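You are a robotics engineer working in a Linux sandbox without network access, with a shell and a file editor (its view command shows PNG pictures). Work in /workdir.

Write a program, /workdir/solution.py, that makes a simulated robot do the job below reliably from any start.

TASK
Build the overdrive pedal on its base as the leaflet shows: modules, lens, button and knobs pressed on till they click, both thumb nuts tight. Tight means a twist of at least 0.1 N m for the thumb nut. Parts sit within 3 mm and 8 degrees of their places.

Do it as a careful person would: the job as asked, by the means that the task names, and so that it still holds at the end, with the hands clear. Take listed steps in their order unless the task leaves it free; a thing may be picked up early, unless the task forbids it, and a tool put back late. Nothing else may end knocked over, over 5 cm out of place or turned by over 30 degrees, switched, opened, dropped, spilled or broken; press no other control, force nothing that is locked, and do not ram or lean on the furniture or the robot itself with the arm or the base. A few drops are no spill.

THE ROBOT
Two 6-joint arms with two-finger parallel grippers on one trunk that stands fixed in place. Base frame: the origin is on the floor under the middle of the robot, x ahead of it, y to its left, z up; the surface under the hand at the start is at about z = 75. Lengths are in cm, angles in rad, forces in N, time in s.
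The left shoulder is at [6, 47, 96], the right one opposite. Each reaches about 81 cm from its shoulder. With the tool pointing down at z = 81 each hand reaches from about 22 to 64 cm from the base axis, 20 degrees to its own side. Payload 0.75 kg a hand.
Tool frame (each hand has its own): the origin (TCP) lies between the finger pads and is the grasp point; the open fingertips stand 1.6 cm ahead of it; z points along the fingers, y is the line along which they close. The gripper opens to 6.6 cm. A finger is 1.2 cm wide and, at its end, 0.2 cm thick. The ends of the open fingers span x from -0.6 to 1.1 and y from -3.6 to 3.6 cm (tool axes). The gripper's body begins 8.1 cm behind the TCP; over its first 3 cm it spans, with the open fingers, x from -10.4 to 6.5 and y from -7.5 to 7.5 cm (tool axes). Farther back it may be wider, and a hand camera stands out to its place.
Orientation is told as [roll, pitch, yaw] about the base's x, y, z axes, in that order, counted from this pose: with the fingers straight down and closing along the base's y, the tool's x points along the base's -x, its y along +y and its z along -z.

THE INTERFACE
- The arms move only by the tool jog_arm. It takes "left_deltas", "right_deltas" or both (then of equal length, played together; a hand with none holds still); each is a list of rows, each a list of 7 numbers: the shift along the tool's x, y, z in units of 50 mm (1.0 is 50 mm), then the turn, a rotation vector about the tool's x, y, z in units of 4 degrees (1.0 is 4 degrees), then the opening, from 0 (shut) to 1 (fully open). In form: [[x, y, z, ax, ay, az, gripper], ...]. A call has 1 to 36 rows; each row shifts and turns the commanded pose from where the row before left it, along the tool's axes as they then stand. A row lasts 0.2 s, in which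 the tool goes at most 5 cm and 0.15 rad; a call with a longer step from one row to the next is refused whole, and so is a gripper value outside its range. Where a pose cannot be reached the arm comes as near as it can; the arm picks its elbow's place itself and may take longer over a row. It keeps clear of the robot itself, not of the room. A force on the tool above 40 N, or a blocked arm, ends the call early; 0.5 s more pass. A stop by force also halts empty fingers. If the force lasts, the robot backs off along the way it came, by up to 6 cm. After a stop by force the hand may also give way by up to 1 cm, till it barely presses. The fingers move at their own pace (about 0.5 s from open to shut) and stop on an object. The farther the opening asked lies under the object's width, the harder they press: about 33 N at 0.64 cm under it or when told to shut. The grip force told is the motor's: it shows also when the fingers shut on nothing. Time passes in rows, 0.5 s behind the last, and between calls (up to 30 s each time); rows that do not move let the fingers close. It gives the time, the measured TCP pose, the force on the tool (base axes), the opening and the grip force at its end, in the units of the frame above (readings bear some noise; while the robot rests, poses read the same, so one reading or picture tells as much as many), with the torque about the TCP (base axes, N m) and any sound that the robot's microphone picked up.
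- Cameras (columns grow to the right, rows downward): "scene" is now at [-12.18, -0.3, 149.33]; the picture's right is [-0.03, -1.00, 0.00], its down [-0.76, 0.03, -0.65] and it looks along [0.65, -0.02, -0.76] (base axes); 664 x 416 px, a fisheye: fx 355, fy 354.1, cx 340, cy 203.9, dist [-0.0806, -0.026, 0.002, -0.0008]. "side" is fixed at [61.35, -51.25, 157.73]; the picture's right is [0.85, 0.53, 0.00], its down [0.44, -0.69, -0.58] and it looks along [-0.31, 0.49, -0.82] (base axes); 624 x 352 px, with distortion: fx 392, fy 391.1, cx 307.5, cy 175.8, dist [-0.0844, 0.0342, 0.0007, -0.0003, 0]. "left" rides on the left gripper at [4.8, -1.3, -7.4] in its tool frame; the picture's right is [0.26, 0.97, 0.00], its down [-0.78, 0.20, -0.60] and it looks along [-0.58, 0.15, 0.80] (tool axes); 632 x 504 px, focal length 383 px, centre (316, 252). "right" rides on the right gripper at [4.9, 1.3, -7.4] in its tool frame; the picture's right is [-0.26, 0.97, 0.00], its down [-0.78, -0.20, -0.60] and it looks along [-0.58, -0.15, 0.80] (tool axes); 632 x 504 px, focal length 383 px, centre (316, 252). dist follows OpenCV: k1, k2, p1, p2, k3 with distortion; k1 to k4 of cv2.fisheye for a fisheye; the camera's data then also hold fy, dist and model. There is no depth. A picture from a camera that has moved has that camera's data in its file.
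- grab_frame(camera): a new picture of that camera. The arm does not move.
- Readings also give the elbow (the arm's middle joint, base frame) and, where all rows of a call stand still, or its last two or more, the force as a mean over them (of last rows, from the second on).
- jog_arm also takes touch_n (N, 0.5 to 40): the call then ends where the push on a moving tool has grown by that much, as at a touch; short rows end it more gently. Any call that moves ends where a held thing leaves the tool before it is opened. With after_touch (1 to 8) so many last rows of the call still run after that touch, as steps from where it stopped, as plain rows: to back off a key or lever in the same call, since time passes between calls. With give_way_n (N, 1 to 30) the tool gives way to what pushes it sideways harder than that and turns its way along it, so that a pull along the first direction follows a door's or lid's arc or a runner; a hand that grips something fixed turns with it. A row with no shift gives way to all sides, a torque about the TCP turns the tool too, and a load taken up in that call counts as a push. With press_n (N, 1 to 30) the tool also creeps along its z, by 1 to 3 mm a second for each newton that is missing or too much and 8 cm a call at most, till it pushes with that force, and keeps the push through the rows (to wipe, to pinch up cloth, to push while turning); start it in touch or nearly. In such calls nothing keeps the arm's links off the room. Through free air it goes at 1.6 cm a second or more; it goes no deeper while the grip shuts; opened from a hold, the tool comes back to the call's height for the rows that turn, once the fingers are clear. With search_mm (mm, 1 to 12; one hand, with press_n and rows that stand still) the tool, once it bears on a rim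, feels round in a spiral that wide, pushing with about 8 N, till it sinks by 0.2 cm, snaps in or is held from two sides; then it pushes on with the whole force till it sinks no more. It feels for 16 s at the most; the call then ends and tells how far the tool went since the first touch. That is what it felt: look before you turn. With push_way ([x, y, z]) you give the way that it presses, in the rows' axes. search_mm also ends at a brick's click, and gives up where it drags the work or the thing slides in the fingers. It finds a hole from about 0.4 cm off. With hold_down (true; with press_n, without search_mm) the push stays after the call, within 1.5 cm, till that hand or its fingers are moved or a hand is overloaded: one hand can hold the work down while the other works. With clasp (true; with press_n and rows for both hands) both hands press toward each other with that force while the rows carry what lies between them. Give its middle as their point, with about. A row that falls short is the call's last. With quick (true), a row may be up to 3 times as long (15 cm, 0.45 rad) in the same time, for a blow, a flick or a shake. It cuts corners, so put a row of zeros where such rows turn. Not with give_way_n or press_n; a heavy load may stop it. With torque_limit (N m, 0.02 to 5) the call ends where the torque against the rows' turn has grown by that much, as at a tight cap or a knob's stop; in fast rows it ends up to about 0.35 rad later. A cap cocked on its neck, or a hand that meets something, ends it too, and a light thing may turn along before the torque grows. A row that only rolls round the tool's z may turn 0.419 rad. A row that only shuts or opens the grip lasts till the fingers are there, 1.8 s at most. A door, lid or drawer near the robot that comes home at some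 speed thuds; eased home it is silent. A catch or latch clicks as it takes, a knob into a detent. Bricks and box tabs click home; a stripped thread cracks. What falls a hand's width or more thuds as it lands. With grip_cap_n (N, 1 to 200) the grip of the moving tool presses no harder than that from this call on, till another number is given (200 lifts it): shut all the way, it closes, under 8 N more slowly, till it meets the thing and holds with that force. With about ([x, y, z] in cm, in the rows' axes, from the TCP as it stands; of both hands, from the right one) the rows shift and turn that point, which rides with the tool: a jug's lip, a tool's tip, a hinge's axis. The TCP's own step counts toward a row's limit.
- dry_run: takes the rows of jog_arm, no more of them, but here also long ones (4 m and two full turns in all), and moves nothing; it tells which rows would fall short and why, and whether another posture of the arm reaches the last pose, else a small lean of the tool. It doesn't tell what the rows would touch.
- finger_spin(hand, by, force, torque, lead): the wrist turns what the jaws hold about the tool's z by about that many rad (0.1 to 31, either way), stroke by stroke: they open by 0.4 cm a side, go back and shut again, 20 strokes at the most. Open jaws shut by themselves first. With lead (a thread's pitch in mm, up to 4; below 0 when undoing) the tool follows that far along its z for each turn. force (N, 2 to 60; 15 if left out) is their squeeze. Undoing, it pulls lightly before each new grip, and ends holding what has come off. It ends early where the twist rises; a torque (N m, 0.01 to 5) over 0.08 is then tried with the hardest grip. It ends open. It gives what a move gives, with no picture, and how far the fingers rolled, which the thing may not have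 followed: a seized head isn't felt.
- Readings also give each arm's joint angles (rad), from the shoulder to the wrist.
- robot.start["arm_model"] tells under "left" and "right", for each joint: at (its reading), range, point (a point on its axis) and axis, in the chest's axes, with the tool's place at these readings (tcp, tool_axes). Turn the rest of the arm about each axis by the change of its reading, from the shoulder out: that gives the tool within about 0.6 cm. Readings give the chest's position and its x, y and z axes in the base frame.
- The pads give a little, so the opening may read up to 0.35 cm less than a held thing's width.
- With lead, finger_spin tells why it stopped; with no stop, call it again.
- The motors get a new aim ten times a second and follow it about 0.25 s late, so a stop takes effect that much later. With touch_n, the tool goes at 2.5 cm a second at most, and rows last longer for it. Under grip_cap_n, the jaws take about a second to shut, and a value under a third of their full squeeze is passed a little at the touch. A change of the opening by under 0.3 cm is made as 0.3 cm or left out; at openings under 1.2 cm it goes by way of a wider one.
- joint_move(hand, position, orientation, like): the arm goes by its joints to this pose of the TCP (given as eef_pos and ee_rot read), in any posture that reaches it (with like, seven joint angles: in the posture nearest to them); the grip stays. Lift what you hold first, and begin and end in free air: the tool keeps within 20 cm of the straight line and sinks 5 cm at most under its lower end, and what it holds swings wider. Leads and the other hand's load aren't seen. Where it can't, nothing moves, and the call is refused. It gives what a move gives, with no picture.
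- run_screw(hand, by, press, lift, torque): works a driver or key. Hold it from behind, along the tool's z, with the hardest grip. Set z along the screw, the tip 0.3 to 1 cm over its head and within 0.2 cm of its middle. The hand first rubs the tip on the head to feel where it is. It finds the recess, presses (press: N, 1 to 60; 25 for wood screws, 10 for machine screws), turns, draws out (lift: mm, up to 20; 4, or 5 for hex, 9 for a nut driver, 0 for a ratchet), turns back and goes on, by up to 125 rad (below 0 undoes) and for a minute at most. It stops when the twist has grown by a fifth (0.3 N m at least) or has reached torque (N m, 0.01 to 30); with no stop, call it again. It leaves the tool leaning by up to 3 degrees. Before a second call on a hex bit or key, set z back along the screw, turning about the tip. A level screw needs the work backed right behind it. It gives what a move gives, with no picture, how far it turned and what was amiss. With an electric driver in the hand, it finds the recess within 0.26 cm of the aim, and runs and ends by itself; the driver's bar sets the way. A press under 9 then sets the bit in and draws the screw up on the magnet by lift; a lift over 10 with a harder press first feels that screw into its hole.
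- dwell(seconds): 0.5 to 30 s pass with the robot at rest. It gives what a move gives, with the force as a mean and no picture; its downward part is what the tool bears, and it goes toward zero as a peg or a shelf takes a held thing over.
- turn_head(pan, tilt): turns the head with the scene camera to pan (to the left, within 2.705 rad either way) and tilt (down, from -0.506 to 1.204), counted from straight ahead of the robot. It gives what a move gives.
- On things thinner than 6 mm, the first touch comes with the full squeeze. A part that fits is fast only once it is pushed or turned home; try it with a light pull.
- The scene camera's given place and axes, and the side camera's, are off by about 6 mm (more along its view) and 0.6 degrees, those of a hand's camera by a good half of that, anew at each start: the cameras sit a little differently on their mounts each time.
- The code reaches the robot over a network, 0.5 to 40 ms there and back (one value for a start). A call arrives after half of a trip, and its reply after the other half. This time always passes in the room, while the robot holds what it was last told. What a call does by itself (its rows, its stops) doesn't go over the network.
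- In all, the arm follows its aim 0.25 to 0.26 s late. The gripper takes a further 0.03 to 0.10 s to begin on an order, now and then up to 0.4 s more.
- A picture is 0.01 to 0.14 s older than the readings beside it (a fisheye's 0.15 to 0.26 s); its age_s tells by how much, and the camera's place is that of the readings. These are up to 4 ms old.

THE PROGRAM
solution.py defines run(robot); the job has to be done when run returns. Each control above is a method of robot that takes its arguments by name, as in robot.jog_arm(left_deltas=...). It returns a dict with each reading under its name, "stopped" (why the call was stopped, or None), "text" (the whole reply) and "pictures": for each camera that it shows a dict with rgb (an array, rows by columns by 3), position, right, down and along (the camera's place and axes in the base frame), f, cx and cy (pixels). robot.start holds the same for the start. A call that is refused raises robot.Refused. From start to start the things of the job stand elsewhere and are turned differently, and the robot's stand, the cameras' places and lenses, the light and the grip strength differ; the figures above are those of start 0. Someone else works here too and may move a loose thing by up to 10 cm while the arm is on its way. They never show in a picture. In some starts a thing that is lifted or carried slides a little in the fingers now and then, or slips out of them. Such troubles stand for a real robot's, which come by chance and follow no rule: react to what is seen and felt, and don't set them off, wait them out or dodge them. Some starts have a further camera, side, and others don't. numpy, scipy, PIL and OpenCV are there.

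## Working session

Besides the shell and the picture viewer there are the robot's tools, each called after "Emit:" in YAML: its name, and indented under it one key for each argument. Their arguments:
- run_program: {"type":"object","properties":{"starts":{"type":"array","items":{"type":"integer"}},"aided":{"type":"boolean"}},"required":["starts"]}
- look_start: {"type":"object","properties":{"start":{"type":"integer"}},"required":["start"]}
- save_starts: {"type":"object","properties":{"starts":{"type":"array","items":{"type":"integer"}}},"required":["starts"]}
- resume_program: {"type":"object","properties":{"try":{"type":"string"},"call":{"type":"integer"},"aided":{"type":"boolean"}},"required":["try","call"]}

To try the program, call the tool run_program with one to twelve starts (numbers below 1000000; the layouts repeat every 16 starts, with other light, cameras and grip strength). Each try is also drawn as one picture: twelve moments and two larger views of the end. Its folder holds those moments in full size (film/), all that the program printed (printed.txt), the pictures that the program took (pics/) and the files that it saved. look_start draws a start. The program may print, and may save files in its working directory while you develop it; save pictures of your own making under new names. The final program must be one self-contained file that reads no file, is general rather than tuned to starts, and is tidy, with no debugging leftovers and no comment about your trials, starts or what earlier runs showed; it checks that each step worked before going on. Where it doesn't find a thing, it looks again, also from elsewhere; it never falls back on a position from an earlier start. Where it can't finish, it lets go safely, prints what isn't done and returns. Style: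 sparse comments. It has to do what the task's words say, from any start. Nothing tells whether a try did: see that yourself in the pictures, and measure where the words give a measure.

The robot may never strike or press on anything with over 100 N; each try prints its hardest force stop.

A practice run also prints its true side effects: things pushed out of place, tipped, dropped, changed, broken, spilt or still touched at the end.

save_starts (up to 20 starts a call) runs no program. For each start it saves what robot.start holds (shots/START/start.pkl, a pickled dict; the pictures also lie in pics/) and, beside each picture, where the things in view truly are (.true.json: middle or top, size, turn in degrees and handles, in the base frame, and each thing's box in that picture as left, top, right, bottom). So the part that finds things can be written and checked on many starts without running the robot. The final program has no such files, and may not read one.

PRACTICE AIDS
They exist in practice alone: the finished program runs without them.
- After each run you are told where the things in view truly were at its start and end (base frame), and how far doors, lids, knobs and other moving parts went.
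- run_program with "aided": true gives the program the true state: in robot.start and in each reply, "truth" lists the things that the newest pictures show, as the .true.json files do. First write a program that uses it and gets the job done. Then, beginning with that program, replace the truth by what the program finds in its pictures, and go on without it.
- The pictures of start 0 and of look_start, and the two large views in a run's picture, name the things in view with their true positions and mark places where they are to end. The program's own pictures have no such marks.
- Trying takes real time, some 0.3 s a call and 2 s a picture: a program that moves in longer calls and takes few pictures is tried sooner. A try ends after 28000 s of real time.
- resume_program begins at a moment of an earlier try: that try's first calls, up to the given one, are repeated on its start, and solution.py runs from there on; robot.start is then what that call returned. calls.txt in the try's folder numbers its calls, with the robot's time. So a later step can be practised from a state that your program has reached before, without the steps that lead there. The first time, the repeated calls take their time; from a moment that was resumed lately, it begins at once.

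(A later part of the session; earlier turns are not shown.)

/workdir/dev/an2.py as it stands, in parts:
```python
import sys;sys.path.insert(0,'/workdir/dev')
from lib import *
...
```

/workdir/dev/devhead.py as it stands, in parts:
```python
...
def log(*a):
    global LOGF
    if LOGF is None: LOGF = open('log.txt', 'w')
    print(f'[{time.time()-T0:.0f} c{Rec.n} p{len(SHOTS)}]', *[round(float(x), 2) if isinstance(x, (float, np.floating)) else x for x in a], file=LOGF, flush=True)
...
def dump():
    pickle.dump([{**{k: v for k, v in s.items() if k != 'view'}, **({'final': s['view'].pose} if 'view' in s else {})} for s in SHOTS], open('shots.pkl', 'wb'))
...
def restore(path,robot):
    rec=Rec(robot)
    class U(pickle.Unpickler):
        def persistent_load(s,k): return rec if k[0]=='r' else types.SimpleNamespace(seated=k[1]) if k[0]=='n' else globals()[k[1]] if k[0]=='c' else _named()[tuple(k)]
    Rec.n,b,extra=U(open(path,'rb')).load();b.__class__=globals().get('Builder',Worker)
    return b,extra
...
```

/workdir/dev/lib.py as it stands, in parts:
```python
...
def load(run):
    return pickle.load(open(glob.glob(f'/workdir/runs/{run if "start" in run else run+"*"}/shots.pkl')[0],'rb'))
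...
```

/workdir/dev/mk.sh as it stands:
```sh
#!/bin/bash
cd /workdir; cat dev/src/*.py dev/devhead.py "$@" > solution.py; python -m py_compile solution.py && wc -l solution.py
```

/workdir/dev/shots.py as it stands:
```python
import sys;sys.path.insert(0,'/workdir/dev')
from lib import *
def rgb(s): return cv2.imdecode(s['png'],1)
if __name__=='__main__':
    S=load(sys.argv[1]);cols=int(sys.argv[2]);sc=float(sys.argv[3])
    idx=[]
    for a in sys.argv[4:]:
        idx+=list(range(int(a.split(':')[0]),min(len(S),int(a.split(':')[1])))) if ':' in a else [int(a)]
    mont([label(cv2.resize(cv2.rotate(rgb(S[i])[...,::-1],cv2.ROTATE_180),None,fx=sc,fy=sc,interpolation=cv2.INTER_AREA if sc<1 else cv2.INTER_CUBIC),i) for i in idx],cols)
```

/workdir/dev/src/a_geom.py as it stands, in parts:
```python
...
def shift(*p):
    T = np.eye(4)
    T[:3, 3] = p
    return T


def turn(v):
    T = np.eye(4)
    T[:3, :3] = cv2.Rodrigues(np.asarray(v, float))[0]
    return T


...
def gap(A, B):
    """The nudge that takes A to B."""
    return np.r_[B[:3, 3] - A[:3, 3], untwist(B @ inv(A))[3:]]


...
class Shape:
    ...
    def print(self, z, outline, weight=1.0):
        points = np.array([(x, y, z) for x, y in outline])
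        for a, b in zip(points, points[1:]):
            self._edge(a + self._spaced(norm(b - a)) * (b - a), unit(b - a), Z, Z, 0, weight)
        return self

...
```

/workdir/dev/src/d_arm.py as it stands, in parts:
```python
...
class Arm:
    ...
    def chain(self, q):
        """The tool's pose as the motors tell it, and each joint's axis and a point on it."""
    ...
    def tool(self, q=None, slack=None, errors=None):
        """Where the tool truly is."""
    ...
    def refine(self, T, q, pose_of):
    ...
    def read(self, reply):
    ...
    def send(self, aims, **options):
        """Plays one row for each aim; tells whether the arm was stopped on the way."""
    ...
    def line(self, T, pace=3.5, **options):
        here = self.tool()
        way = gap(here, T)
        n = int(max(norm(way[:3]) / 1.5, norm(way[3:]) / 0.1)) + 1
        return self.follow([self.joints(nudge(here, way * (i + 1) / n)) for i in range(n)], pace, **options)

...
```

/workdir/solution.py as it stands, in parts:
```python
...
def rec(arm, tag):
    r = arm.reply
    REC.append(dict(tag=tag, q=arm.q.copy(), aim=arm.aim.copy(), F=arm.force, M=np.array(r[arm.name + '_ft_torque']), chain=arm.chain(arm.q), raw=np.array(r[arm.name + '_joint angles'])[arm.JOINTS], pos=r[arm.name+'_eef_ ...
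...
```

```bash
cd /workdir; W=260 dev/L | cut -d' ' -f4-
```

```text
/workdir/runs/018_start0
zpre [-0.4 -0.8 -1.1 -0.1 5.3 1.1] [-0.5 -4.6 4.2 -3.6 -3.6 -0.6] [ -0. -1.5 14.3 0.1 -38.8 -0.2] [ 1.5 -0.6 0.2]
z0 [-0.4 -0.8 -1.1 -0.1 5.3 1.1] [-0.5 -4.7 4.2 -3.6 -3.5 -0.6] [-0. 0.1 0.1 0. -0.1 -0. ] [ 1.4 -0.8 -0.3]
z0 [-0.4 -0.8 -1.2 -0.1 5.3 1.1] [-0.4 -4.6 3.9 -3.6 -3.3 -0.5] [-0.1 -0. 0.3 0. -0.2 -0.1] [ 1.1 -1.4 0. ]
z0 [-0.4 -0.7 -1.2 0.6 6.1 1.1] [-0.3 -5.2 4.8 -3.6 -4.6 -0.5] [-0.1 0.6 -0.9 0. 1.3 -0. ] [ 0.8 -1. 0.8]
z0 [-0.5 -0.7 -1.3 0.6 6.1 1.1] [-0.4 -5.2 4.5 -3.6 -4.4 -0.5] [ 0.1 -0.1 0.3 0. -0.2 0.1] [ 0.2 -0.8 0.5]
z0 [-0.5 -0.7 -1.3 1. 5.8 1.1] [-0.5 -5.1 4.3 -3. -4.3 -0.8] [ 0.1 -0.1 0.2 -0.5 -0.1 0.3] [ 1.3 -0.7 -0.7]
z [-0.7 -0.5 -1.3 1.6 6.6 1.1] [-0.5 -4.8 3.7 -3. -5. -0.9] [-0. 0.1 1.1 0. -0.1 -0. ] [ 1. -0.5 1. ]
z [-0.2 -0.7 -1.1 0.1 3.9 1.2] [-0.5 -4.3 3.5 -2.5 -2.2 -1.1] [ 0. -0.1 0.7 -0.5 -3.6 0.1] [ 0.3 -1.3 0.7]
z [-0.4 -0.7 -1.4 0.8 4.7 1.2] [-0.6 -4.9 3.6 -2.5 -2.7 -1.2] [ 0.1 0.9 0.3 0. -0.2 0.1] [ 1.5 -1.2 1.4]
z [-0.5 -0.6 -1.3 1.1 5.1 1.2] [-0.5 -4.5 3.3 -2.5 -3.3 -1.1] [-0.1 -0. 0.8 0. -0.2 -0.1] [ 1.1 -2.3 0.2]
z [-0.5 -0.6 -1. 1.1 5.1 1.2] [-0.5 -4.2 3.7 -2.4 -4. -1.2] [-0. 0.1 0.1 0. -0.1 -0. ] [0.1 0.2 0.4]
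z [-0.2 -0.8 -0.8 -0.6 3.8 1.8] [-0.3 -3.8 3.9 -3. -2.6 -1.2] [-0.2 -0. 0.3 0.5 -2.3 0. ] [ 0.4 -0.2 0.6]
z [-0.2 -0.8 -0.5 -0.6 3.8 1.8] [-0.3 -3.5 4.2 -2.9 -3.2 -1.3] [-0. 0.1 0.1 0. -0.1 -0. ] [ 0.3 -0.4 0.3]
z [-0.6 -0.4 -0.8 1.1 5.1 2.3] [-0.4 -3.2 2.7 -2.4 -4. -2.2] [ 0.1 0.1 1.9 -0.5 -0. 0.8] [ 1.2 -1.1 0.6]
z [-0.5 -0.4 -0.6 0.8 4.7 2.3] [-0.4 -2.8 2.9 -2.4 -4.1 -2.1] [-0.1 -0. 0.3 0. -0.7 -0.1] [0.2 0.1 0.3]
z [-0.2 -0.7 -0.3 -0.8 3.4 2.4] [-0.2 -2.6 3.3 -2.9 -2.8 -1.7] [-0.2 0.1 0. 0.5 -2.1 -0.4] [ 0.8 -0.3 0.4]
z [-0.2 -0.7 -0. -0.8 3.4 2.4] [-0.2 -2.3 3.7 -2.9 -3.4 -1.8] [-0. 0.1 0.1 0. -0.1 -0. ] [-0.5 0.4 0.8]
z [-0.2 -0.6 0.3 -0.8 3.4 2.4] [-0.1 -1.8 3.9 -2.9 -4.1 -1.8] [-0.1 -0.1 0.2 0. -0.1 -0.1] [ 0.1 -0.7 1.3]
z [-0.5 -0.4 0.2 -0.2 4.2 2.4] [-0.2 -1.4 3.1 -2.8 -4.7 -1.9] [ 0.1 -0.1 1.3 0. -0.2 0.1] [-0.1 0.3 0.7]
z [-0.5 -0.4 0.5 0.4 5. 2.4] [-0.2 -1.6 4.7 -2.8 -7. -2. ] [-0. 0.7 -1.2 -0. 1.5 0.1] [-0.3 -0.3 -0.1]
z [-0.5 -0.4 0.8 0.4 5. 2.4] [-0.2 -1.3 5. -2.8 -7.7 -2. ] [-0. 0.1 0.1 0. -0.1 -0. ] [-0.1 -0.9 0.4]
z [-0.6 -0.4 1. 0.4 5. 2.4] [-0.2 -0.7 4.8 -2.8 -8.1 -2.1] [ 0.1 -0.3 0.7 0. -0.4 0. ] [-0.2 -0.3 0.5]
z [-0.1 -0.8 1.3 -1.8 2.2 2.5] [-0.3 -0.3 5. -2.8 -5.2 -2.1] [ 0.1 0. 0.2 -0. -3.7 -0. ] [ 0. -0.8 0.2]
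z [-0.1 -0.8 1.5 -1.8 2.2 2.5] [-0.2 0.1 5.2 -2.8 -5.7 -2.1] [-0.1 -0. 0.3 0. -0.2 -0.1] [-0.9 0.3 0.2]
z [-0.1 -0.8 1.8 -1.8 2.2 2.5] [-0.2 0.4 5.5 -2.7 -6.4 -2.1] [-0. 0.1 0.1 0. -0.1 -0. ] [ 1.1 -0.6 0.6]
z [-0.1 -0.7 2. -1.8 2.2 2.5] [-0.1 0.8 5.7 -2.7 -7. -2.1] [-0.1 -0. 0.3 0. -0.2 -0.1] [-0.6 0.9 1.3]
z+ [ 0.7 -1.3 2.9 -3.5 -0.8 2.6] [-0.3 0.9 8.6 -2.1 -6.5 -2.6] [ 0.2 1.8 -0.8 -0.6 -4.5 0.3] [ 0.1 -1.1 1.2]
z+ [ 0.7 -1.4 2.4 -3.5 -0.9 2.8] [-0.3 0.2 8. -2. -5.2 -2.7] [ 0. 2.6 2.7 0.1 -5.2 -0.2] [-0.6 -0.4 1.1]
z+ [ 0.8 -1.3 2.5 -5.1 -2.1 2.5] [-0.1 1.6 6. -2.6 -2.6 -1.8] [-0.3 0.4 4.1 0.6 -6.5 -1.2] [ 0.9 -0.7 1.9]
z+ [ 0.8 -1.4 2.9 -5.1 -2.1 2.5] [-0.1 1.9 6.9 -2.5 -3.7 -2. ] [ 0.1 1.7 1.1 0. -2.8 -0.1] [ 0.7 -0.3 0.4]
z+ [ 0.4 -1. 2.5 -5. -2.2 3.7] [-0. 3.3 3.1 -2.4 -1.3 -2.9] [-0.1 0.5 5.8 0. -6.4 0.7] [0.6 0. 0.2]
z+ [ 0.4 -1. 3.2 -5. -2.2 3.8] [-0.1 4.1 3.9 -2.4 -3. -3.2] [ 0.1 1.1 1.1 0. -2.2 -0. ] [ 0. -0.5 0.8]
z+ [ 0.4 -0.9 2.6 -4.9 -2.2 3.9] [-0.1 3.8 2.4 -2.4 -1.2 -3.2] [-0. 2.2 3.4 0.1 -5.7 -0.2] [ 0. -0.2 0.7]
z+ [-0.3 -0.3 2.1 -3.6 -0.7 4.1] [ 0.1 4.8 -1.2 -2.4 -0.6 -3.2] [-0.1 1. 5.5 0.1 -4.5 -0.3] [ 0.9 -0.9 0.7]
tpre [-3.4 -0.8 0.3 1.6 4.9 -0.6] [-4.9 4.4 -6.5 -1.7 -2.5 -3.8] [-25.7 3.4 0.1 0.5 5.8 -30.3] [-2.8 1.2 0.1]
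t0 [-3.4 -0.7 -0.2 0.8 5.5 -0.7] [-4.4 3.9 -7.4 -2.8 -1.1 -2.7] [-0.5 0.5 0.9 1.2 -1.4 -1. ] [-2.7 1.2 -0.6]
t0 [-3.4 -0.7 -0.2 1.2 5.2 0.4] [-4.6 3.8 -7.3 -2.2 -1.1 -4.1] [ 0.2 0.1 -0.2 -0.6 0. 1.4] [-2. 0.9 0.3]
t0 [-3.2 -0.8 -0. 0.9 4.8 0.4] [-4.5 3.7 -6.5 -2.2 -1.2 -4.1] [-0.1 0.1 -0.7 -0. 0.1 -0.1] [-1.2 1.3 0.7]
t0 [-3.2 -0.9 -0. 0.9 4.8 0.4] [-4.5 3.5 -6.1 -2.2 -1.4 -4.1] [ 0. 0.2 -0.4 -0. 0.2 0. ] [-1.6 1.4 0.1]
t0 [-3.1 -0.9 -0. 0.9 4.8 0.4] [-4.4 3.3 -5.9 -2.2 -1.5 -4.1] [-0.1 0.1 -0.2 -0. 0.1 -0.1] [-1.7 1.1 -0.2]
t [-2.8 -0.6 -0. 0.5 5. -0.7] [-3.3 3.2 -5.6 -2.8 -1.7 -1.7] [-1.7 0.3 -0.4 0.6 0.3 -2.9] [-1.8 1.5 0.2]
t [-2.9 -0.7 -0. 0.5 5. -0.7] [-3.8 3.2 -5.7 -2.8 -1.6 -2.2] [-0.1 0. -0. 0. 0. -0.1] [-2. 1.1 0.5]
t [-2.8 -0.6 -0.1 0.5 5. -0.7] [-3.3 3.1 -5.7 -2.8 -1.5 -1.7] [-1.1 0.2 -0.1 0. -0. -1.1] [-1.3 1.1 0.5]
t [-2.8 -1. 0.2 -0.1 4.2 -0.7] [-4.2 3.4 -5.1 -2.8 -1.3 -2.5] [ 0.2 -0.2 -0.7 -0. -0.1 0.2] [-1.6 1.9 0.2]
t [-2.2 -0.4 0.2 -0.1 4.1 -0.7] [-2.3 3. -4.6 -2.8 -1.5 -0.7] [-2.5 0.5 -0.6 0. 0.3 -2.5] [-1.2 0.6 0.4]
t [-2.1 -0.1 -0.1 0.6 4.2 1.4] [-2. 2.6 -4.8 -2.2 -1.3 -2.6] [-0.9 0.5 0. -0.6 -0.1 1.3] [-0.9 0.7 0.4]
t [-2.3 -0.4 -0.1 0.6 4.2 1.4] [-2.6 2.6 -5. -2.2 -1.1 -3.2] [-0. 0.1 0.1 0. -0.1 -0. ] [-1.1 0.9 0.4]
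t [-2.4 -0.6 -0.1 0.6 4.2 1.4] [-3.1 2.5 -4.9 -2.1 -1.1 -3.7] [-0.1 0.1 -0.2 -0. 0.1 -0.1] [-1.3 0.8 0.5]
t [-2.6 -0.8 -0.1 0.6 4.2 1.4] [-3.6 2.7 -5.2 -2.1 -0.9 -4.3] [-0.1 -0.1 0.2 0. -0.1 -0.1] [-0.9 -0.3 0.1]
t [-2.8 -1. -0.2 0.6 4.1 -0.6] [-4.2 2.6 -5.1 -2.1 -0.9 -2.8] [-0.1 0.2 -0.2 0. 0.1 -2.1] [0.5 0.7 0.5]
t [-3. -1.2 -0.2 0.6 4.1 0.4] [-4.8 2.7 -5.3 -2.1 -0.7 -4.4] [ 0. -0. 0.1 -0. -0.1 1. ] [-0.7 0.5 0.5]
t [-3.1 -1.4 -0.2 0.6 4.1 0.4] [-5.3 2.7 -5.5 -2.1 -0.5 -4.9] [-0.1 0.1 0. 0. -0.1 -0.2] [-1.2 0.4 1.2]
t [-2.7 -0.9 -0.2 0.6 4.1 -0.6] [-3.9 2.6 -5.4 -2.1 -0.6 -2.5] [-2. 0.1 -0.2 0.1 0.2 -3. ] [ 0.5 -0.5 -0.3]
t [-2.9 -1. -0.3 0.2 4.4 0.3] [-4.3 2.8 -5.9 -2.6 -0.3 -3.7] [-0.3 -0.1 0.3 0.5 -0.3 0.5] [-0.7 0.2 0.9]
t [-3.1 -1.2 -0.3 0.2 4.4 0.3] [-4.9 2.9 -6. -2.6 -0.2 -4.3] [0. 0. 0. 0. 0. 0.] [-0.9 1.1 0.4]
t [-3.3 -1.5 -0.3 0.2 4.4 0.3] [-5.4 2.8 -6. -2.6 -0.2 -4.8] [-0.1 0.1 -0.2 -0. 0.1 -0.1] [-1.2 0.6 0.3]
t [-2.5 -0.5 -0.2 0.2 4.4 1.3] [-2.9 3. -6.1 -2.6 -0.3 -3.2] [-3.2 -0.1 -0. 0.1 0.2 -2.2] [-1.4 1.2 -0.1]
t [-2.7 -0.7 -0.2 0.2 4.4 1.3] [-3.5 3.1 -6.2 -2.6 -0.2 -3.9] [0. 0. 0. 0. 0. 0.] [ 0.4 0.1 -0.5]
t [-2.9 -0.9 -0.2 0.2 4.4 1.3] [-4. 3. -6.1 -2.5 -0.2 -4.4] [-0.1 0.1 -0.2 -0. 0.1 -0.1] [-0.3 -0.3 0.3]
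t [-3.1 -1.1 -0.2 0.2 4.4 1.3] [-4.6 3.1 -6.3 -2.5 -0.1 -5. ] [0. 0. 0. 0. 0. 0.] [-0.4 0.1 0.3]
t+ [-3.6 -1.5 -0.9 0.8 5. -0.6] [-5.9 2.3 -7.1 -2.5 0.6 -4.2] [-1.8 1.3 0. 0.1 -0.2 -3.9] [ 0.1 -0.1 0.6]
t+ [-3.1 -0.6 -0.8 0.8 4.9 1.4] [-3.9 3. -8.2 -2.4 1.1 -4.3] [-5. -0.3 0.3 0.1 0.1 -3. ] [0.1 0.1 0.5]
t+ [-4. -1.5 -0.8 1.1 4.5 -0.6] [-6.7 3.4 -9. -1.8 1.5 -5.3] [-0.3 0. -0.1 -0.5 0.1 -2.1] [ 0. 0. -1.]
t+ [-4.1 -1.6 -0.9 1.1 4.4 -1.1] [-6.9 3.7 -9.9 -1.8 2.2 -5. ] [-2.8 0.2 0. 0.1 -0.1 -3.3] [-1.5 1.3 0.2]
t+ [-4.7 -1.9 -0.8 0.9 5.7 -1.3] [ -7.8 4.1 -10.2 -2.7 1.3 -5.4] [-2.1 0.1 -0.6 1. 1.5 -2.6] [-1. 0.9 0.2]
t+ [-4. -1.4 -0.6 0.3 4.7 -0.8] [-6.1 4.4 -9.9 -2.7 1.7 -4.2] [-4.8 0.2 -1.2 0.1 0.1 -4.3] [-0.3 0. -0.1]
t+ [-4. -1. -0.7 0.3 4.6 -0.3] [ -5.5 5.1 -11.5 -2.6 2.7 -4.1] [-3.6 -0.2 0.7 0.1 -0.4 -3.2] [-1.5 1.4 0.5]
t+ [-4.2 -0.5 -0.6 1.5 6.1 0.2] [ -4.9 5.7 -12.2 -2.5 1. -4. ] [-3.6 0. -0.2 -0. 2.3 -3.1] [-1.5 1.4 -0.1]
rpre [-3.5 0.7 -0.9 0.5 8.1 -2.6] [ -1.2 5.2 -12.4 -4.8 0.2 3. ] [ -0.3 50.6 -89. 1.2 39.5 -1.1] [-1.6 2.1 0.2]
r0 [-3.1 0.5 -0.5 -0.1 7.3 -2.6] [ -1.1 4.8 -10.4 -4.8 -0.4 3.1] [-0.1 0.5 -2. -0. 0.5 -0.1] [-1.7 1.7 0.6]
r0 [-3. 0.4 -0.5 -0.1 7.3 -2.6] [ -1.1 4.5 -10. -4.7 -0.6 3.1] [ 0. 0.2 -0.4 -0. 0.2 0. ] [-2.4 1.5 0.1]
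r0 [-3. 0.4 -0.5 -0.1 7.3 -2.6] [-1.1 4.6 -9.9 -4.7 -0.7 3.1] [ 0. -0.1 -0.1 -0. 0.1 0. ] [-2.3 1.8 -0.7]
r0 [-3.1 0.4 -1. 0.5 8.1 -2.6] [-1.2 3.4 -9.5 -4.7 -0.9 3. ] [ 0. 1.2 -0.4 -0. 0.2 0. ] [-3. 1.9 0.5]
r0 [-2.8 0.3 -0.9 0.2 7.7 -2.6] [-1.1 2.9 -8.4 -4.7 -1. 3. ] [-0. 0.4 -1.1 -0. 0.2 -0. ] [-1.4 2. 0.3]
r [-3. 0.5 -0.9 0.2 7.7 -2.6] [ -1. 3.8 -10. -4.8 -0.3 3.2] [-0.1 0.1 -0.2 -0. 0.1 -0.1] [-1.5 1.5 0. ]
r [-3.2 0.6 -0.8 0.2 7.7 -2.6] [ -1. 4.8 -11.6 -4.8 0.3 3.2] [ 0.1 0. -0.2 -0. 0.2 0.1] [-1.9 0.8 0.7]
r [-3.4 0.8 -1.1 0.2 7.7 -2.6] [ -0.9 5.4 -13.5 -4.8 1.6 3.5] [-0.1 0.5 0.1 0. -0.5 -0.1] [-2.4 1.3 -1. ]
r [-2.7 0.6 -0.4 -0.1 7.3 -2.7] [-0.5 4.1 -9. -4.8 -1.2 3.7] [-0.3 2.3 -6.4 -0. 3.6 -0.2] [-1.8 1.4 -0.1]
r [-2.9 0.7 -0.6 -0.1 7.3 -2.7] [ -0.5 4.7 -10.6 -4.8 -0.1 3.8] [ 0. 0.4 -0.2 0. -0.2 0. ] [-2. 2.3 0. ]
r [-2.9 0.8 -0.9 -0.1 7.3 -2.7] [ -0.3 4.5 -11.4 -4.8 0.8 4. ] [-0.1 1.3 -1.1 0. -0.1 -0.1] [-2.1 1.5 0.9]
r [-3.2 1.1 -0.8 0.5 8.1 -2.8] [ -0.3 5.5 -12.6 -4.8 0.1 4.1] [ 0. 0.1 -0.6 -0. 1.6 0.1] [-2.6 3. -0.6]
r [-2.9 1.5 -0.5 -0.1 7.3 -1.8] [ 0.8 6.5 -13.6 -4.9 1. 4.2] [-1. 0.1 -0.9 0. -0.1 -0. ] [-2.9 2. 0.3]
r [-2.6 1.1 -1.1 0.3 7. -1.2] [ 0.3 4.3 -11.5 -4.3 1.2 3.1] [ 0.5 3.2 -4. -0.6 0.6 1.3] [-2. 2.5 -0.1]
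r [-2.7 1.3 -1.3 0.3 7. -1.2] [ 0.4 4.5 -12.8 -4.3 2.3 3.3] [-0.1 0.8 -0.6 0. -0.3 -0.1] [-3.5 1.7 -0.2]
r [-2.9 1.4 -1.3 0.3 7. -1.2] [ 0.5 5.4 -14.2 -4.4 2.8 3.3] [ 0. 0.2 -0.5 -0. 0.3 0. ] [-1.7 1.6 -0.1]
r [-3. 1.6 -1.3 0.3 7. -1.2] [ 0.6 6.3 -15.8 -4.4 3.5 3.5] [-0.1 0.1 -0.3 -0. 0.1 -0.1] [-1. 0.6 -0.3]
r [-3. 1.7 -1.7 0.3 7. -1.2] [ 0.6 5.9 -16.5 -4.4 4.5 3.6] [ 0. 1.4 -1.2 0. -0.2 0. ] [-2.6 1.9 1. ]
r [-3.2 1.9 -1.7 0.3 7. -1.2] [ 0.8 6.8 -18.1 -4.4 5.3 3.8] [-0.1 0.1 -0.3 -0. 0.1 -0.1] [-1.9 2.2 -0.5]
r [-2.8 1.6 -0.8 0.2 7. -1.4] [ 0.8 6.2 -14. -4.4 1.7 3.8] [ 0. 1.6 -6. -0. 4.4 0.2] [-2.6 2.1 -0.8]
r [-3. 1.8 -0.8 0.2 7. -1.4] [ 0.9 7.2 -15.6 -4.4 2.4 3.9] [-0.1 0.1 -0.3 -0. 0.1 -0.1] [-1.9 1.8 0.7]
r [-3.1 1.9 -0.4 0.2 7. -1.5] [ 1. 8.3 -16.4 -4.4 2. 4. ] [ 0. -0.1 -1.1 -0. 1.3 0. ] [-2.2 2.2 0.4]
r [-3.1 1.9 -1.1 0.5 7.4 -1.5] [ 1.1 7. -16.5 -4.5 3. 4.2] [-0. 2.4 -1.8 0. -0.1 -0. ] [-2.1 1.6 -0.5]
r [-3. 1.8 -0.5 0.2 7.1 -1.5] [ 1.1 7.5 -15.4 -4.4 1.9 4.2] [ 0.1 0.6 -3. -0. 2. 0.1] [-1.6 2.2 -0.9]
r [-2.9 1.9 -1.5 0.8 7.9 -1.5] [ 1.1 5.6 -15.5 -4.5 2.8 4.3] [-0. 2.9 -1.8 0. -0.1 -0. ] [-2. 2.3 0.8]
r+ [-2.3 1.6 -0.3 0.4 7.6 -0.8] [ 1.4 5. -10.1 -4.5 -1.4 3.5] [ 0.1 5.9 -14.9 -0.1 8.5 1.4] [-2.2 2.1 1. ]
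r+ [-1.9 1.4 -1.3 0.7 8. -0.9] [ 1.7 2.1 -8.3 -4.5 -0.9 4. ] [ -0. 8.2 -11.5 -0. 3.8 0.1] [-2.1 1.2 0.1]
r+ [-1.7 1.4 -0.6 -0.2 6.8 -1. ] [ 1.9 3.3 -8. -4.6 -0.9 4.2] [ 0.2 4.2 -10. -0.1 4.3 0.4] [-2.1 1.1 0.1]
r+ [-2. 2. -0.3 0. 7.2 -1.1] [ 2.5 5.5 -11.3 -4.6 -0.4 5. ] [-0.4 3.2 -6.6 -0. 3.9 -0.2] [-2.2 2.6 0.9]
r+ [-2. 2.1 -0.7 -0.3 6.9 -0.2] [ 2.6 5.6 -12.6 -4.7 1.4 4.4] [ 0.2 5.5 -8.6 -0. 2.7 1.3] [-2.5 1.7 -0.7]
r+ [-2.3 2.4 -0.8 0.5 8.1 -0.4] [ 2.9 6.1 -13.8 -4.8 0.6 4.7] [ 0.1 5. -8.8 -0.1 5.2 0.2] [-2.6 2.5 0.7]
r+ [-1.4 2. -1.8 0.5 8.2 -0.5] [ 3.1 1.4 -8.9 -4.8 0.2 5.1] [ 0.1 10.2 -15.1 -0.1 4.9 0.2] [-3.2 2.3 0.4]
r+ [-1.3 2.2 -1.2 0.2 7.8 0.4] [ 3.5 2.8 -9.1 -4.8 -0.3 4.5] [-0.1 4.3 -9.9 -0.1 5.2 1.2] [-3. 1.8 0.5]
```

```bash
cd /workdir; cat > dev/x3.py <<'EOF'
REC = []
@guarded
def run(robot):
    b, e = restore('/workdir/runs/016_start0/ck_held.pkl', robot)
    arm = b.arms[0]
    arm.line(shift(0, 0, 3) @ arm.tool())
    SAG = np.array([0, -4.5, -1.5, 0, 0, 0]) * 1e-3; FR = np.array([5, 10, 9, 3, 3, 4]) * 1e-3
    arm.send([arm.q + SAG])
    P0 = arm.chain(arm.q)[0]; rng = np.random.default_rng(0)
    for i in range(160):
        mode = i // 4 % 4
        T = shift(*rng.normal(0, 0.1, 2), -0.3 * (i % 4)) @ P0
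        q0 = arm.q; q = arm.refine(T, q0, lambda q: arm.chain(q)[0])
        side = np.where(abs(q - q0) > 4e-4, np.sign(q - q0), 0)
        peak = q + SAG + side * FR; w = np.eye(6)[5] * 0.025
        rows = [[peak, peak, peak, q + SAG], [peak, peak + w, peak - w, peak, peak, q + SAG], [q0 + SAG + side * FR * 0.8, q + SAG, peak, peak, peak, peak, q + SAG], [peak, peak, peak]][mode]
        arm.send(rows)
        REC.append(dict(mode=mode, q0=q0, q=q, peak=peak, got=arm.q, miss=gap(T, arm.chain(arm.q)[0]), F=arm.force))
        if mode == 3: arm.send([arm.q + SAG]); REC[-1]['after'] = arm.q
    pickle.dump(REC, open('rec.pkl', 'wb'))
EOF
dev/mk.sh dev/x3.py; cat > dev/an3.py <<'EOF'
import sys;sys.path.insert(0,'/workdir/dev')
from lib import *
np.set_printoptions(precision=1)
R=pickle.load(open(glob.glob(f'/workdir/runs/{sys.argv[1]}*/rec.pkl')[0],'rb'))
for m in sorted({r['mode'] for r in R}):
    A=[r for r in R if r['mode']==m];M=np.array([r['miss'] for r in A])*np.repeat((10,1e3),3)
    print('mode',m,'miss mean',M.mean(0),'sd',M.std(0))
    d=np.array([r['q']-r['q0'] for r in A])*1e3;e=np.array([r['peak']-r['got'] for r in A])*1e3;mv=np.array([r['got']-r['q0'] for r in A])*1e3
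    for j in range(6):
        out=[]
        for lo,hi in((-99,-6),(-6,-.4),(-.4,.4),(.4,6),(6,99)):
            k=(d[:,j]>lo)&(d[:,j]<=hi)
            out.append(f'{e[k,j].mean():6.1f}±{e[k,j].std():3.1f}({k.sum():2d})' if k.sum() else ' '*14)
        print('  j',j,*out)
    if 'after' in A[0]: print('  recentre',np.std([r['after']-r['got'] for r in A],0)*1e3)
EOF
```

```text
1688 solution.py
```

Emit:
resume_program:
  try: "016_start0"
  call: 122
  aided: true

```text
start 0: the program ran to its end; ended at 438 s after 202 calls; force stops 0; side effects: pedal low0 is still touched; picture: runs/019_start0/film.png
truly, at the start (base frame, cm): block battery middle [35.0, -25.1, 76.7], turned -85.0 degrees; long spacer middle [34.1, 17.0, 76.8], turned 104.0 degrees; long spacer middle [40.4, 36.5, 76.8], turned 125.0 degrees; pedal circuit board middle [52.0, 5.0, 78.8], turned -90.0 degrees; short spacer middle [37.0, 15.4, 76.7], turned -59.0 degrees; short spacer middle [46.1, 34.3, 76.7], turned -54.0 degrees; pedal cover middle [51.8, 30.5, 78.2], turned -90.0 degrees; tone module middle [53.4, -18.2, 76.5], turned 93.0 degrees; tone module middle [53.8, -21.0, 76.6], turned -96.0 degrees; tone module middle [44.3, -25.2, 76.5], turned 1.0 degrees; thumb nut middle [44.2, -15.0, 76.5], turned -47.0 degrees; thumb nut middle [53.7, -14.7, 76.5], turned 18.0 degrees; lamp lens middle [42.5, -19.2, 76.4], turned -23.0 degrees; foot button middle [44.3, -31.6, 76.5], turned 173.0 degrees; pedal knob middle [49.5, -10.4, 76.8], turned 159.0 degrees; pedal knob middle [48.5, -15.8, 76.8], turned 88.0 degrees
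truly, at the end (base frame, cm): block battery middle [35.0, -25.1, 76.7], turned -85.0 degrees; long spacer middle [42.9, 15.0, 85.8], turned 99.0 degrees; long spacer middle [40.4, 36.5, 76.8], turned 125.0 degrees; pedal circuit board middle [52.0, 5.0, 78.8], turned -90.0 degrees; short spacer middle [37.0, 15.4, 76.7], turned -59.0 degrees; short spacer middle [46.1, 34.3, 76.7], turned -54.0 degrees; pedal cover middle [51.8, 30.5, 78.2], turned -90.0 degrees; tone module middle [53.4, -18.2, 76.5], turned 93.0 degrees; tone module middle [53.8, -21.0, 76.6], turned -96.0 degrees; tone module middle [44.3, -25.2, 76.5], turned 1.0 degrees; thumb nut middle [44.2, -15.0, 76.5], turned -47.0 degrees; thumb nut middle [53.7, -14.7, 76.5], turned 18.0 degrees; lamp lens middle [42.5, -19.2, 76.4], turned -23.0 degrees; foot button middle [44.3, -31.6, 76.5], turned 173.0 degrees; pedal knob middle [49.5, -10.4, 76.8], turned 159.0 degrees; pedal knob middle [48.5, -15.8, 76.8], turned 88.0 degrees
314 s
```

```bash
cd /workdir; python dev/an3.py 019
```

```text
mode 0 miss mean [-0.4  0.6 -2.   0.7  3.7  1. ] sd [0.9 1.  1.6 1.8 3.  1.7]
  j 0   -5.0±0.0( 1)   -4.0±1.8(17)   -0.0±0.1( 2)    6.5±1.6(18)    7.9±1.3( 2)
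  j 1  -21.0±2.8(12)  -16.3±1.1( 7)                   5.4±2.3(18)    5.6±2.4( 3)
  j 2  -15.3±3.9(12)   -8.0±2.9( 9)   -1.5±0.5( 2)    1.1±4.5(10)    4.4±2.9( 7)
  j 3   -4.0±1.2( 2)   -5.5±1.7(29)   -0.3±0.5( 8)    0.7±0.0( 1)               
  j 4   -1.4±3.5(12)   -1.1±3.2(14)    4.1±0.0( 1)    4.1±1.7( 4)    5.6±4.3( 9)
  j 5   -4.8±2.4( 2)   -2.5±2.7(14)    0.4±1.5( 2)    4.6±2.3(17)    6.4±1.0( 5)
mode 1 miss mean [-0.5  0.7 -2.2  0.9  3.9 -2. ] sd [1.  0.8 1.3 2.7 2.9 2.4]
  j 0   -2.3±0.0( 1)   -3.2±1.4(14)   -0.4±0.0( 1)    5.8±1.0(19)    4.9±1.2( 5)
  j 1  -18.5±2.4(12)  -16.9±1.4(10)   -4.3±0.3( 2)    3.2±1.7( 9)    4.1±1.3( 7)
  j 2  -11.7±3.0(17)  -11.3±4.0( 5)                   0.8±4.5( 8)    1.2±3.1(10)
  j 3   -4.2±0.0( 1)   -4.6±1.5(31)   -3.5±1.3( 4)   -0.8±1.7( 4)               
  j 4   -0.5±4.2(16)    0.9±3.3( 7)    0.0±1.8( 3)    1.3±0.1( 2)    5.3±3.2(12)
  j 5   -1.9±0.0( 1)    4.6±0.2( 5)    2.0±1.5( 4)    7.6±2.5(20)    7.3±2.0(10)
mode 2 miss mean [-0.3  0.5 -1.5 -0.   2.9 -0.4] sd [1.1 0.9 1.5 2.8 3.7 1.9]
  j 0   -2.6±0.6( 2)   -3.2±1.7(12)   -0.0±0.2( 6)    5.9±1.5(16)    6.7±1.7( 4)
  j 1  -18.7±3.1(11)  -16.4±1.3( 8)   -4.6±0.2( 2)    5.4±2.2(16)    6.8±1.2( 3)
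  j 2  -13.2±4.0(10)  -10.3±2.6(10)   -5.3±3.1( 4)    2.7±2.8( 5)    2.8±5.6(11)
  j 3   -5.4±0.1( 2)   -4.9±1.6(34)   -2.0±0.0( 2)   -0.7±3.0( 2)               
  j 4   -2.6±4.8(13)    0.2±3.5(15)    3.2±0.0( 1)    1.5±0.0( 1)    5.9±2.6(10)
  j 5                   0.1±2.6(13)    0.8±0.5( 2)    5.1±2.2(16)    6.7±2.3( 9)
mode 3 miss mean [-0.7  0.7 -1.9  1.6  4.4  0.2] sd [0.8 1.1 1.6 2.5 3.  2.1]
  j 0                  -3.6±2.2(12)    0.1±0.2( 4)    5.6±1.4(22)    6.7±0.3( 2)
  j 1  -19.4±2.5( 9)  -16.9±2.2(11)   -4.9±0.6( 2)    5.0±2.1(13)    5.1±2.9( 5)
  j 2  -11.4±3.4(16)   -7.4±3.5( 6)                  -1.5±3.0( 4)    0.6±6.4(14)
  j 3                  -4.6±1.1(37)   -0.7±0.4( 2)   -5.1±0.0( 1)               
  j 4   -0.6±5.4(18)   -1.6±3.2( 7)   -1.4±1.1( 2)    0.6±1.2( 2)    1.6±2.8(11)
  j 5                  -1.4±3.3(13)    3.0±1.9( 2)    4.4±1.9(21)    4.9±1.0( 4)
  recentre [0.3 0.3 1.  0.5 2.  0.4]
```

```bash
cd /workdir; cat > dev/x3.py <<'EOF'
REC = []
def jm(arm, a):
    T = arm.chain(a)[0]; R = T @ turn(-Y * np.pi)
    rot = [np.arctan2(R[2, 1], R[2, 2]), -np.arcsin(R[2, 0]), np.arctan2(R[1, 0], R[0, 0])]
    c = arm.reply['clock']
    arm.read(arm.robot.joint_move(hand=arm.name, position=[float(v) for v in T[:3, 3]], orientation=[float(v) for v in rot], like=[float(v) for v in np.insert(a, 2, 0)]))
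    arm.aim = a
    if len(REC) < 3: log(arm.reply['clock'] - c, (a - arm.q) * 1e3, arm.reply['text'][-300:])
@guarded
def run(robot):
    b, e = restore('/workdir/runs/016_start0/ck_held.pkl', robot)
    arm = b.arms[0]
    arm.line(shift(0, 0, 3) @ arm.tool())
    SAG = np.array([1, -6, -3, 0, 0, 0]) * 1e-3; FR = np.array([5, 11, 7, 3, 3, 4]) * 1e-3
    arm.send([arm.q + SAG])
    P0 = arm.chain(arm.q)[0]; rng = np.random.default_rng(0)
    for i in range(64):
        mode = i // 4 % 2
        T = shift(*rng.normal(0, 0.1, 2), -0.3 * (i % 4)) @ P0
        q0 = arm.q; q = arm.refine(T, q0, lambda q: arm.chain(q)[0])
        side = np.where(abs(q - q0) > 4e-4, np.sign(q - q0), 0)
        peak = q + SAG + side * FR
        jm(arm, peak)
        REC.append(dict(mode=mode, q0=q0, q=q, peak=peak, got=arm.q, miss=gap(T, arm.chain(arm.q)[0]), F=arm.force))
        if mode == 1: jm(arm, arm.q + SAG); REC[-1]['after'] = arm.q
    pickle.dump(REC, open('rec.pkl', 'wb'))
EOF
dev/mk.sh dev/x3.py
```

```text
1694 solution.py
```

Emit:
resume_program:
  try: "016_start0"
  call: 122
  aided: true

```text
start 0: the program ran to its end; ended at 238 s after 98 calls; force stops 0; side effects: pedal low0 is still touched; picture: runs/020_start0/film.png
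truly, at the start (base frame, cm): block battery middle [35.0, -25.1, 76.7], turned -85.0 degrees; long spacer middle [34.1, 17.0, 76.8], turned 104.0 degrees; long spacer middle [40.4, 36.5, 76.8], turned 125.0 degrees; pedal circuit board middle [52.0, 5.0, 78.8], turned -90.0 degrees; short spacer middle [37.0, 15.4, 76.7], turned -59.0 degrees; short spacer middle [46.1, 34.3, 76.7], turned -54.0 degrees; pedal cover middle [51.8, 30.5, 78.2], turned -90.0 degrees; tone module middle [53.4, -18.2, 76.5], turned 93.0 degrees; tone module middle [53.8, -21.0, 76.6], turned -96.0 degrees; tone module middle [44.3, -25.2, 76.5], turned 1.0 degrees; thumb nut middle [44.2, -15.0, 76.5], turned -47.0 degrees; thumb nut middle [53.7, -14.7, 76.5], turned 18.0 degrees; lamp lens middle [42.5, -19.2, 76.4], turned -23.0 degrees; foot button middle [44.3, -31.6, 76.5], turned 173.0 degrees; pedal knob middle [49.5, -10.4, 76.8], turned 159.0 degrees; pedal knob middle [48.5, -15.8, 76.8], turned 88.0 degrees
truly, at the end (base frame, cm): block battery middle [35.0, -25.1, 76.7], turned -85.0 degrees; long spacer middle [42.6, 15.1, 85.0], turned 100.0 degrees; long spacer middle [40.4, 36.5, 76.8], turned 125.0 degrees; pedal circuit board middle [52.0, 5.0, 78.8], turned -90.0 degrees; short spacer middle [37.0, 15.4, 76.7], turned -59.0 degrees; short spacer middle [46.1, 34.3, 76.7], turned -54.0 degrees; pedal cover middle [51.8, 30.5, 78.2], turned -90.0 degrees; tone module middle [53.4, -18.2, 76.5], turned 93.0 degrees; tone module middle [53.8, -21.0, 76.6], turned -96.0 degrees; tone module middle [44.3, -25.2, 76.5], turned 1.0 degrees; thumb nut middle [44.2, -15.0, 76.5], turned -47.0 degrees; thumb nut middle [53.7, -14.7, 76.5], turned 18.0 degrees; lamp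 lens middle [42.5, -19.2, 76.4], turned -23.0 degrees; foot button middle [44.3, -31.6, 76.5], turned 173.0 degrees; pedal knob middle [49.5, -10.4, 76.8], turned 159.0 degrees; pedal knob middle [48.5, -15.8, 76.8], turned 88.0 degrees
92 s
```

```bash
cd /workdir; W=400 dev/L | head -30; python dev/an3.py 020
```

```text
/workdir/runs/020_start0
[4 c125 p0] 0.7 [ 1.18 -10.91 -10.44 -1.27 -3.66 0.08] [-0.03, 0.01, -0.01]
right_grip_width: 6.59
right_grasp_force: 0.0
right_joint angles: [0.26, -0.29, 0.0, 2.19, 0.019, 1.176, -0.026]
right_elbow: [3.21, -47.7, 126.5]
chest position: [0.02, -0.0, 95.99]
chest axes: [[1.0, 0.0, 0.0], [0.0, 1.0, 0.0], [0.0, 0.0, 1.0]]
head pan, tilt: [-0.035, 0.867]
[5 c126 p0] 0.8 [ -4.9 -28.42 0.48 2.05 -4.57 -5.04] : [-0.01, 0.03, 0.01]
right_grip_width: 6.59
right_grasp_force: 0.1
right_joint angles: [0.26, -0.29, 0.0, 2.19, 0.019, 1.176, -0.026]
right_elbow: [3.21, -47.7, 126.5]
chest position: [0.02, -0.0, 95.99]
chest axes: [[1.0, 0.0, 0.0], [0.0, 1.0, 0.0], [0.0, 0.0, 1.0]]
head pan, tilt: [-0.035, 0.867]
[6 c127 p0] 0.7 [ 1.45 -27.96 1.73 0.43 -6.28 -3.23] : [0.02, -0.01, 0.04]
right_grip_width: 6.59
right_grasp_force: 0.0
right_joint angles: [0.26, -0.29, 0.0, 2.19, 0.019, 1.176, -0.026]
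right_elbow: [3.21, -47.7, 126.5]
chest position: [0.02, -0.0, 95.99]
chest axes: [[1.0, 0.0, 0.0], [0.0, 1.0, 0.0], [0.0, 0.0, 1.0]]
head pan, tilt: [-0.035, 0.867]
mode 0 miss mean [-1.8  1.3 -6.4  9.8 11.7 -1.9] sd [0.8 0.5 2.6 4.3 4.9 2.1]
  j 0                  -5.0±1.1(17)    1.0±0.4( 4)    6.7±0.6(10)    5.6±0.0( 1)
  j 1  -29.2±3.9(26)  -20.2±1.3( 5)                 -10.9±0.0( 1)               
  j 2  -14.3±3.3(10)  -11.3±1.3(10)                  -0.1±1.9( 5)   -2.0±2.9( 7)
  j 3                  -2.4±2.5(14)   -0.1±1.1( 8)    2.4±1.5(10)               
  j 4   -2.4±4.3(15)   -2.6±3.7( 8)                  -3.5±0.2( 2)    0.0±4.0( 7)
  j 5   -8.1±0.0( 1)   -2.7±2.0(13)    0.1±0.0( 1)    5.6±2.0(12)    7.3±1.0( 5)
mode 1 miss mean [-1.7  1.2 -6.2 10.2 10.8 -2.1] sd [0.7 0.7 2.4 4.  4.5 1.9]
  j 0   -6.5±0.0( 1)   -5.6±1.0(14)    1.0±0.4( 5)    6.1±1.0(11)    4.1±0.0( 1)
  j 1  -29.8±3.3(25)  -21.4±1.3( 7)                                             
  j 2  -13.7±3.6(12)  -11.8±2.7(10)   -5.2±1.4( 3)    0.5±0.8( 3)   -0.0±2.4( 4)
  j 3                  -0.2±1.8(10)   -0.1±0.4( 5)    3.2±1.5(17)               
  j 4   -2.9±2.3(12)   -3.1±3.0(11)   -7.8±0.0( 1)                   0.2±4.9( 8)
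  j 5   -3.2±0.0( 1)   -3.3±2.4(11)    0.9±1.6( 3)    5.1±1.9(16)    2.5±0.0( 1)
  recentre [0.5 0.9 2.4 0.8 1.7 1. ]
```

```bash
cd /workdir
cat dev/dimfit.py; cat dev/fit_big.py | head -70; python dev/shots.py 013_start0 4 0.6 4:16
```

```text
from lib import *
def dimfit(build,dims,sig,groups,rounds=(12,8,5,3,2,2),verbose=True):
    """build(dims)->dict name->Shape; groups: list of dict(terms=[(view,name)],place,sigma,x). Schur over group params."""
    keys=list(sig);d0=dict(dims);dims=dict(dims)
    for reach in rounds:
        S=build(dims);Sd=[build({**dims,k:dims[k]+1e-3}) if k!='zoom' else S for k in keys]
        H=np.diag([sig[k]**-2. for k in keys]);b=np.array([(d0[k]-dims[k])/sig[k]**2 for k in keys]);sup=[]
        for g in groups:
            for v,n in g['terms']: v.f=383*dims.get('zoom',1)
            F=Fit([(v,S[n]) for v,n in g['terms']],g['place'],g['sigma'],(reach,),g.get('x'));g['x']=F.x;g['fit']=F;sup+=F.support
            backs=[inv(T) for T in F.poses]
            chain=slope(lambda y:np.array([untwist(B@T) for B,T in zip(backs,g['place'](y))]),F.x)[1]
            n=len(F.x);A=np.zeros((n+len(keys),)*2);r=np.zeros(n+len(keys));A[:n,:n]=np.diag(np.array(g['sigma'])**-2.);r[:n]=-F.x/np.array(g['sigma'])**2
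            for (v,nm),t,T,C in zip(g['terms'],F.traces,F.poses,chain):
                if not len(t.uv): continue
                miss,J,trust=t.pull(T,max(.8,reach*.35));eye=inv(T)[:3,3];P0=S[nm].outline(eye)[0];Jd=np.zeros((len(miss),len(keys)))
                for i,k in enumerate(keys):
                    if k=='zoom': Jd[:,i]=((t.uv-v.centre)*t.normal).sum(1);continue
                    P1=Sd[i][nm].outline(eye)[0]
                    if len(P1)!=len(P0): continue
                    dP=(P1-P0)[t.index]/1e-3
                    if abs(dP).max()>20:
                        from scipy.spatial import cKDTree
                        dP=(P1[cKDTree(P1).query(P0[t.index])[1]]-P0[t.index])/1e-3;dP[abs(dP).max(1)>20]=0
                    Jd[:,i]=(J[:,:3]*dP).sum(1)
                JJ=np.c_[J@C,Jd];W=JJ.T*(t.weight*trust/.5);A+=W@JJ;r+=W@miss
            K=A[n:,:n]@inv(A[:n,:n]);H+=A[n:,n:]-K@A[:n,n:];b+=r[n:]-K@r[:n];g['K']=K
        st=inv(H)@b
        for g in groups: g['x']=g['x']-g['K'].T@st
        for k,s in zip(keys,st): dims[k]+=s
        if verbose: print(reach,'support',np.mean(sup).round(3),'step',abs(st).max().round(3))
    sd=np.sqrt(np.diag(inv(H)))
    print(' '.join(f'{k}={dims[k]:.3f}' +(f'(±{s:.2f})' if s>.012 else '') for k,s in zip(keys,sd)))
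    return dims
from dimfit import *
def build(d):
    B=Shape(0.25);g=lambda k:d[k]
    B.box((-d['L'],d['L']),(-d['W'],d['W']),(-d['T'],0),d['bv'])
    for s in(1,-1):
        B.box(sorted((s*d['w0'],s*d['w1'])),(-d['w3'],d['w3']),(d['wb'],d['wh']),.02)
        for t in(1,-1):
            B.box(sorted((s*d['w4'],s*d['w0'])),sorted((t*d['w2'],t*d['w3'])),(d['wb'],d['wh']),.02)
            B.box(sorted((d['hx']+s*d['h4'],d['hx']+s*d['h0'])),sorted((t*d['h2'],t*d['h3'])),(0,d['hh']),.03)
        B.box(sorted((d['hx']+s*d['h0'],d['hx']+s*d['h1'])),(-d['h3'],d['h3']),(0,d['hh']),.03)
        B.lathe(s*d['px'],0,[(d['pr'],0),(d['pr'],d['ph']-.1),(d['pr']-.08,d['ph'])])
    B.box((d['b0'],d['b1']),(-d['bw'],d['bw']),(0,.01))
    C=Shape(0.25)
    C.box((-d['cL'],d['cL']),(-d['cW'],d['cW']),(0,d['cT']),.02);t=d['cT']
    for s in(1,-1): C.hole(s*d['chx'],0,t,d['chr'])
    for k in('p1','p2','p3'):
        C.lathe(d[k],0,[(d['potr'],t),(d['potr'],d['poth'])],.04).lathe(d[k],0,[(d['shr'],d['poth']),(d['shr'],d['shh']-.08),(d['shr']-.07,d['shh'])])
    for k in('s1','s2','s3'):
        for s in(1,-1):
            C.box(sorted((d[k]+s*d['f0'],d[k]+s*d['f1'])),(-d['f3'],d['f3']),(t,d['fh']),.02)
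            C.box((d[k]-d['f0'],d[k]+d['f0']),sorted((s*d['f2'],s*d['f3'])),(t,d['fh']),.02)
    C.box((d['sw']-d['swx'],d['sw']+d['swx']),(-d['swy'],d['swy']),(t,d['swh']),.04).lathe(d['sw'],0,[(d['bar'],d['swh']),(d['bar'],d['bah'])],.05).lathe(d['sw'],0,[(d['plr'],d['bah']),(d['plr'],d['plh']-.08),(d['plr']-.07,d['plh'])])
    for s in(1,-1): C.box((s*d['rx']-d['rw'],s*d['rx']+d['rw']),(-d['rl'],d['rl']),(-d['rh'],0),.03)
    return dict(base=B,board=C)
dims=dict(L=11,W=2.9,T=.4,bv=.06,w0=11.03,w1=11.83,w2=2.93,w3=3.73,w4=8.53,wh=0,hx=0,h0=2.45,h1=2.75,h2=1.35,h3=1.65,h4=1.2,hh=.5,px=9.5,pr=.25,ph=5.7,b0=5.4,b1=7.4,bw=1,
 cL=10.3,cW=2.3,cT=.16,chx=9.5,chr=.3,p1=-6.5,p2=-3.1,p3=.4,potr=.75,poth=.9,shr=.3,shh=3.7,s1=-4.8,s2=-1.4,s3=3.2,f0=.65,f1=.85,f2=1.05,f3=1.25,fh=.42,sw=6.4,swx=.8,swy=.8,swh=1.4,bar=.55,bah=2.9,plr=.4,plh=3.8,rx=6.8,rw=.4,rl=2.8,rh=1.0,zoom=1.)
if os.path.exists('dev/big.pkl'): dims.update(pickle.load(open('dev/big.pkl','rb')))
FING={s:Shape().block(np.array([(x,y,z) for x,y,z in[(0,0,1.6),(1.1,0,1.6),(0,.2,1.6),(1.1,.2,1.6),(-2.4,.6,-5.5),(2.8,.6,-5.5),(-2.4,3.3,-5.5),(2.8,3.3,-5.5)]])*[1,s,1]) for s in(1,-1)}
def mkview(l):
    h=l[0];p=l[4]['pictures'][h];M=inv(campose(p))@toolpose(l[3],h);w=l[3][h+'_grip_width']
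    return View(p,None,[(FING[s],M@shift(0,s*w/2,0),.35) for s in(1,-1)])
if __name__=='__main__':
    groups=[]
    for run in('runs/004_start0','runs/004_start2'):
        st,log=pickle.load(open(run+'/log.pkl','rb'));out=pickle.load(open(run+'/ba.pkl','rb'))[0]
        c=[t for t in st['truth'] if 'board' in t['name']][0]['centre'];Tb=shift(c[0]-9.3,c[1],76.3)@turn(-Z*90*DEG);Tc=shift(c[0],c[1],76.9)@turn(-Z*90*DEG)
        for i,p,R,nn,ng in out:
            if nn<20: continue
            v=mkview(log[i]);C=shift(*p);C[:3,:3]=R
            def place(x,C=C,Tb=Tb,Tc=Tc):
                W=inv(C)@Tb@twist(x[:6])@inv(Tb);return [W@Tb,W@nudge(Tc,np.r_[x[6:9],0,0,x[9]])]
            g=dict(terms=[(v,'base'),(v,'board')],place=place,sigma=[.3]*3+[.02]*3+[.05,.05,.05,.002],i=i,run=run);groups.append(g)
    S=build(dims)
    for g in groups: F=Fit([(v,S[n]) for v,n in g['terms']],g['place'],g['sigma'],(10,6,4));g['x']=F.x;g['q']=F.support[0]*(F.seen[0]>60)
    print(len(groups),np.round([g['q'] for g in groups],2));groups=[g for g in groups if g['q']>.4]
    sig={k:.15 for k in dims};sig['zoom']=.01;sig['px']=.001;sig['bv']=.02;sig['hx']=.02;[sig.pop(k) for k in('T','L','W','w0','w2','cT')]
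    dims=dimfit(build,dims,sig,groups,(4,3,3,2,2));pickle.dump(dims,open('dev/big.pkl','wb'));print(np.median([g['x'][6:] for g in groups],0))
    pickle.dump([(g['run'],g['i'],inv(g['fit'].poses[0])) for g in groups],open('dev/poses.pkl','wb'))
    S=build(dims);gs=sorted(groups,key=lambda g:-sum(g['fit'].seen))[:2]
    mont([draw(g['terms'][0][0],[(S[n],T) for (v,n),T in zip(g['terms'],g['fit'].poses)],1.5) for g in gs],2)
```

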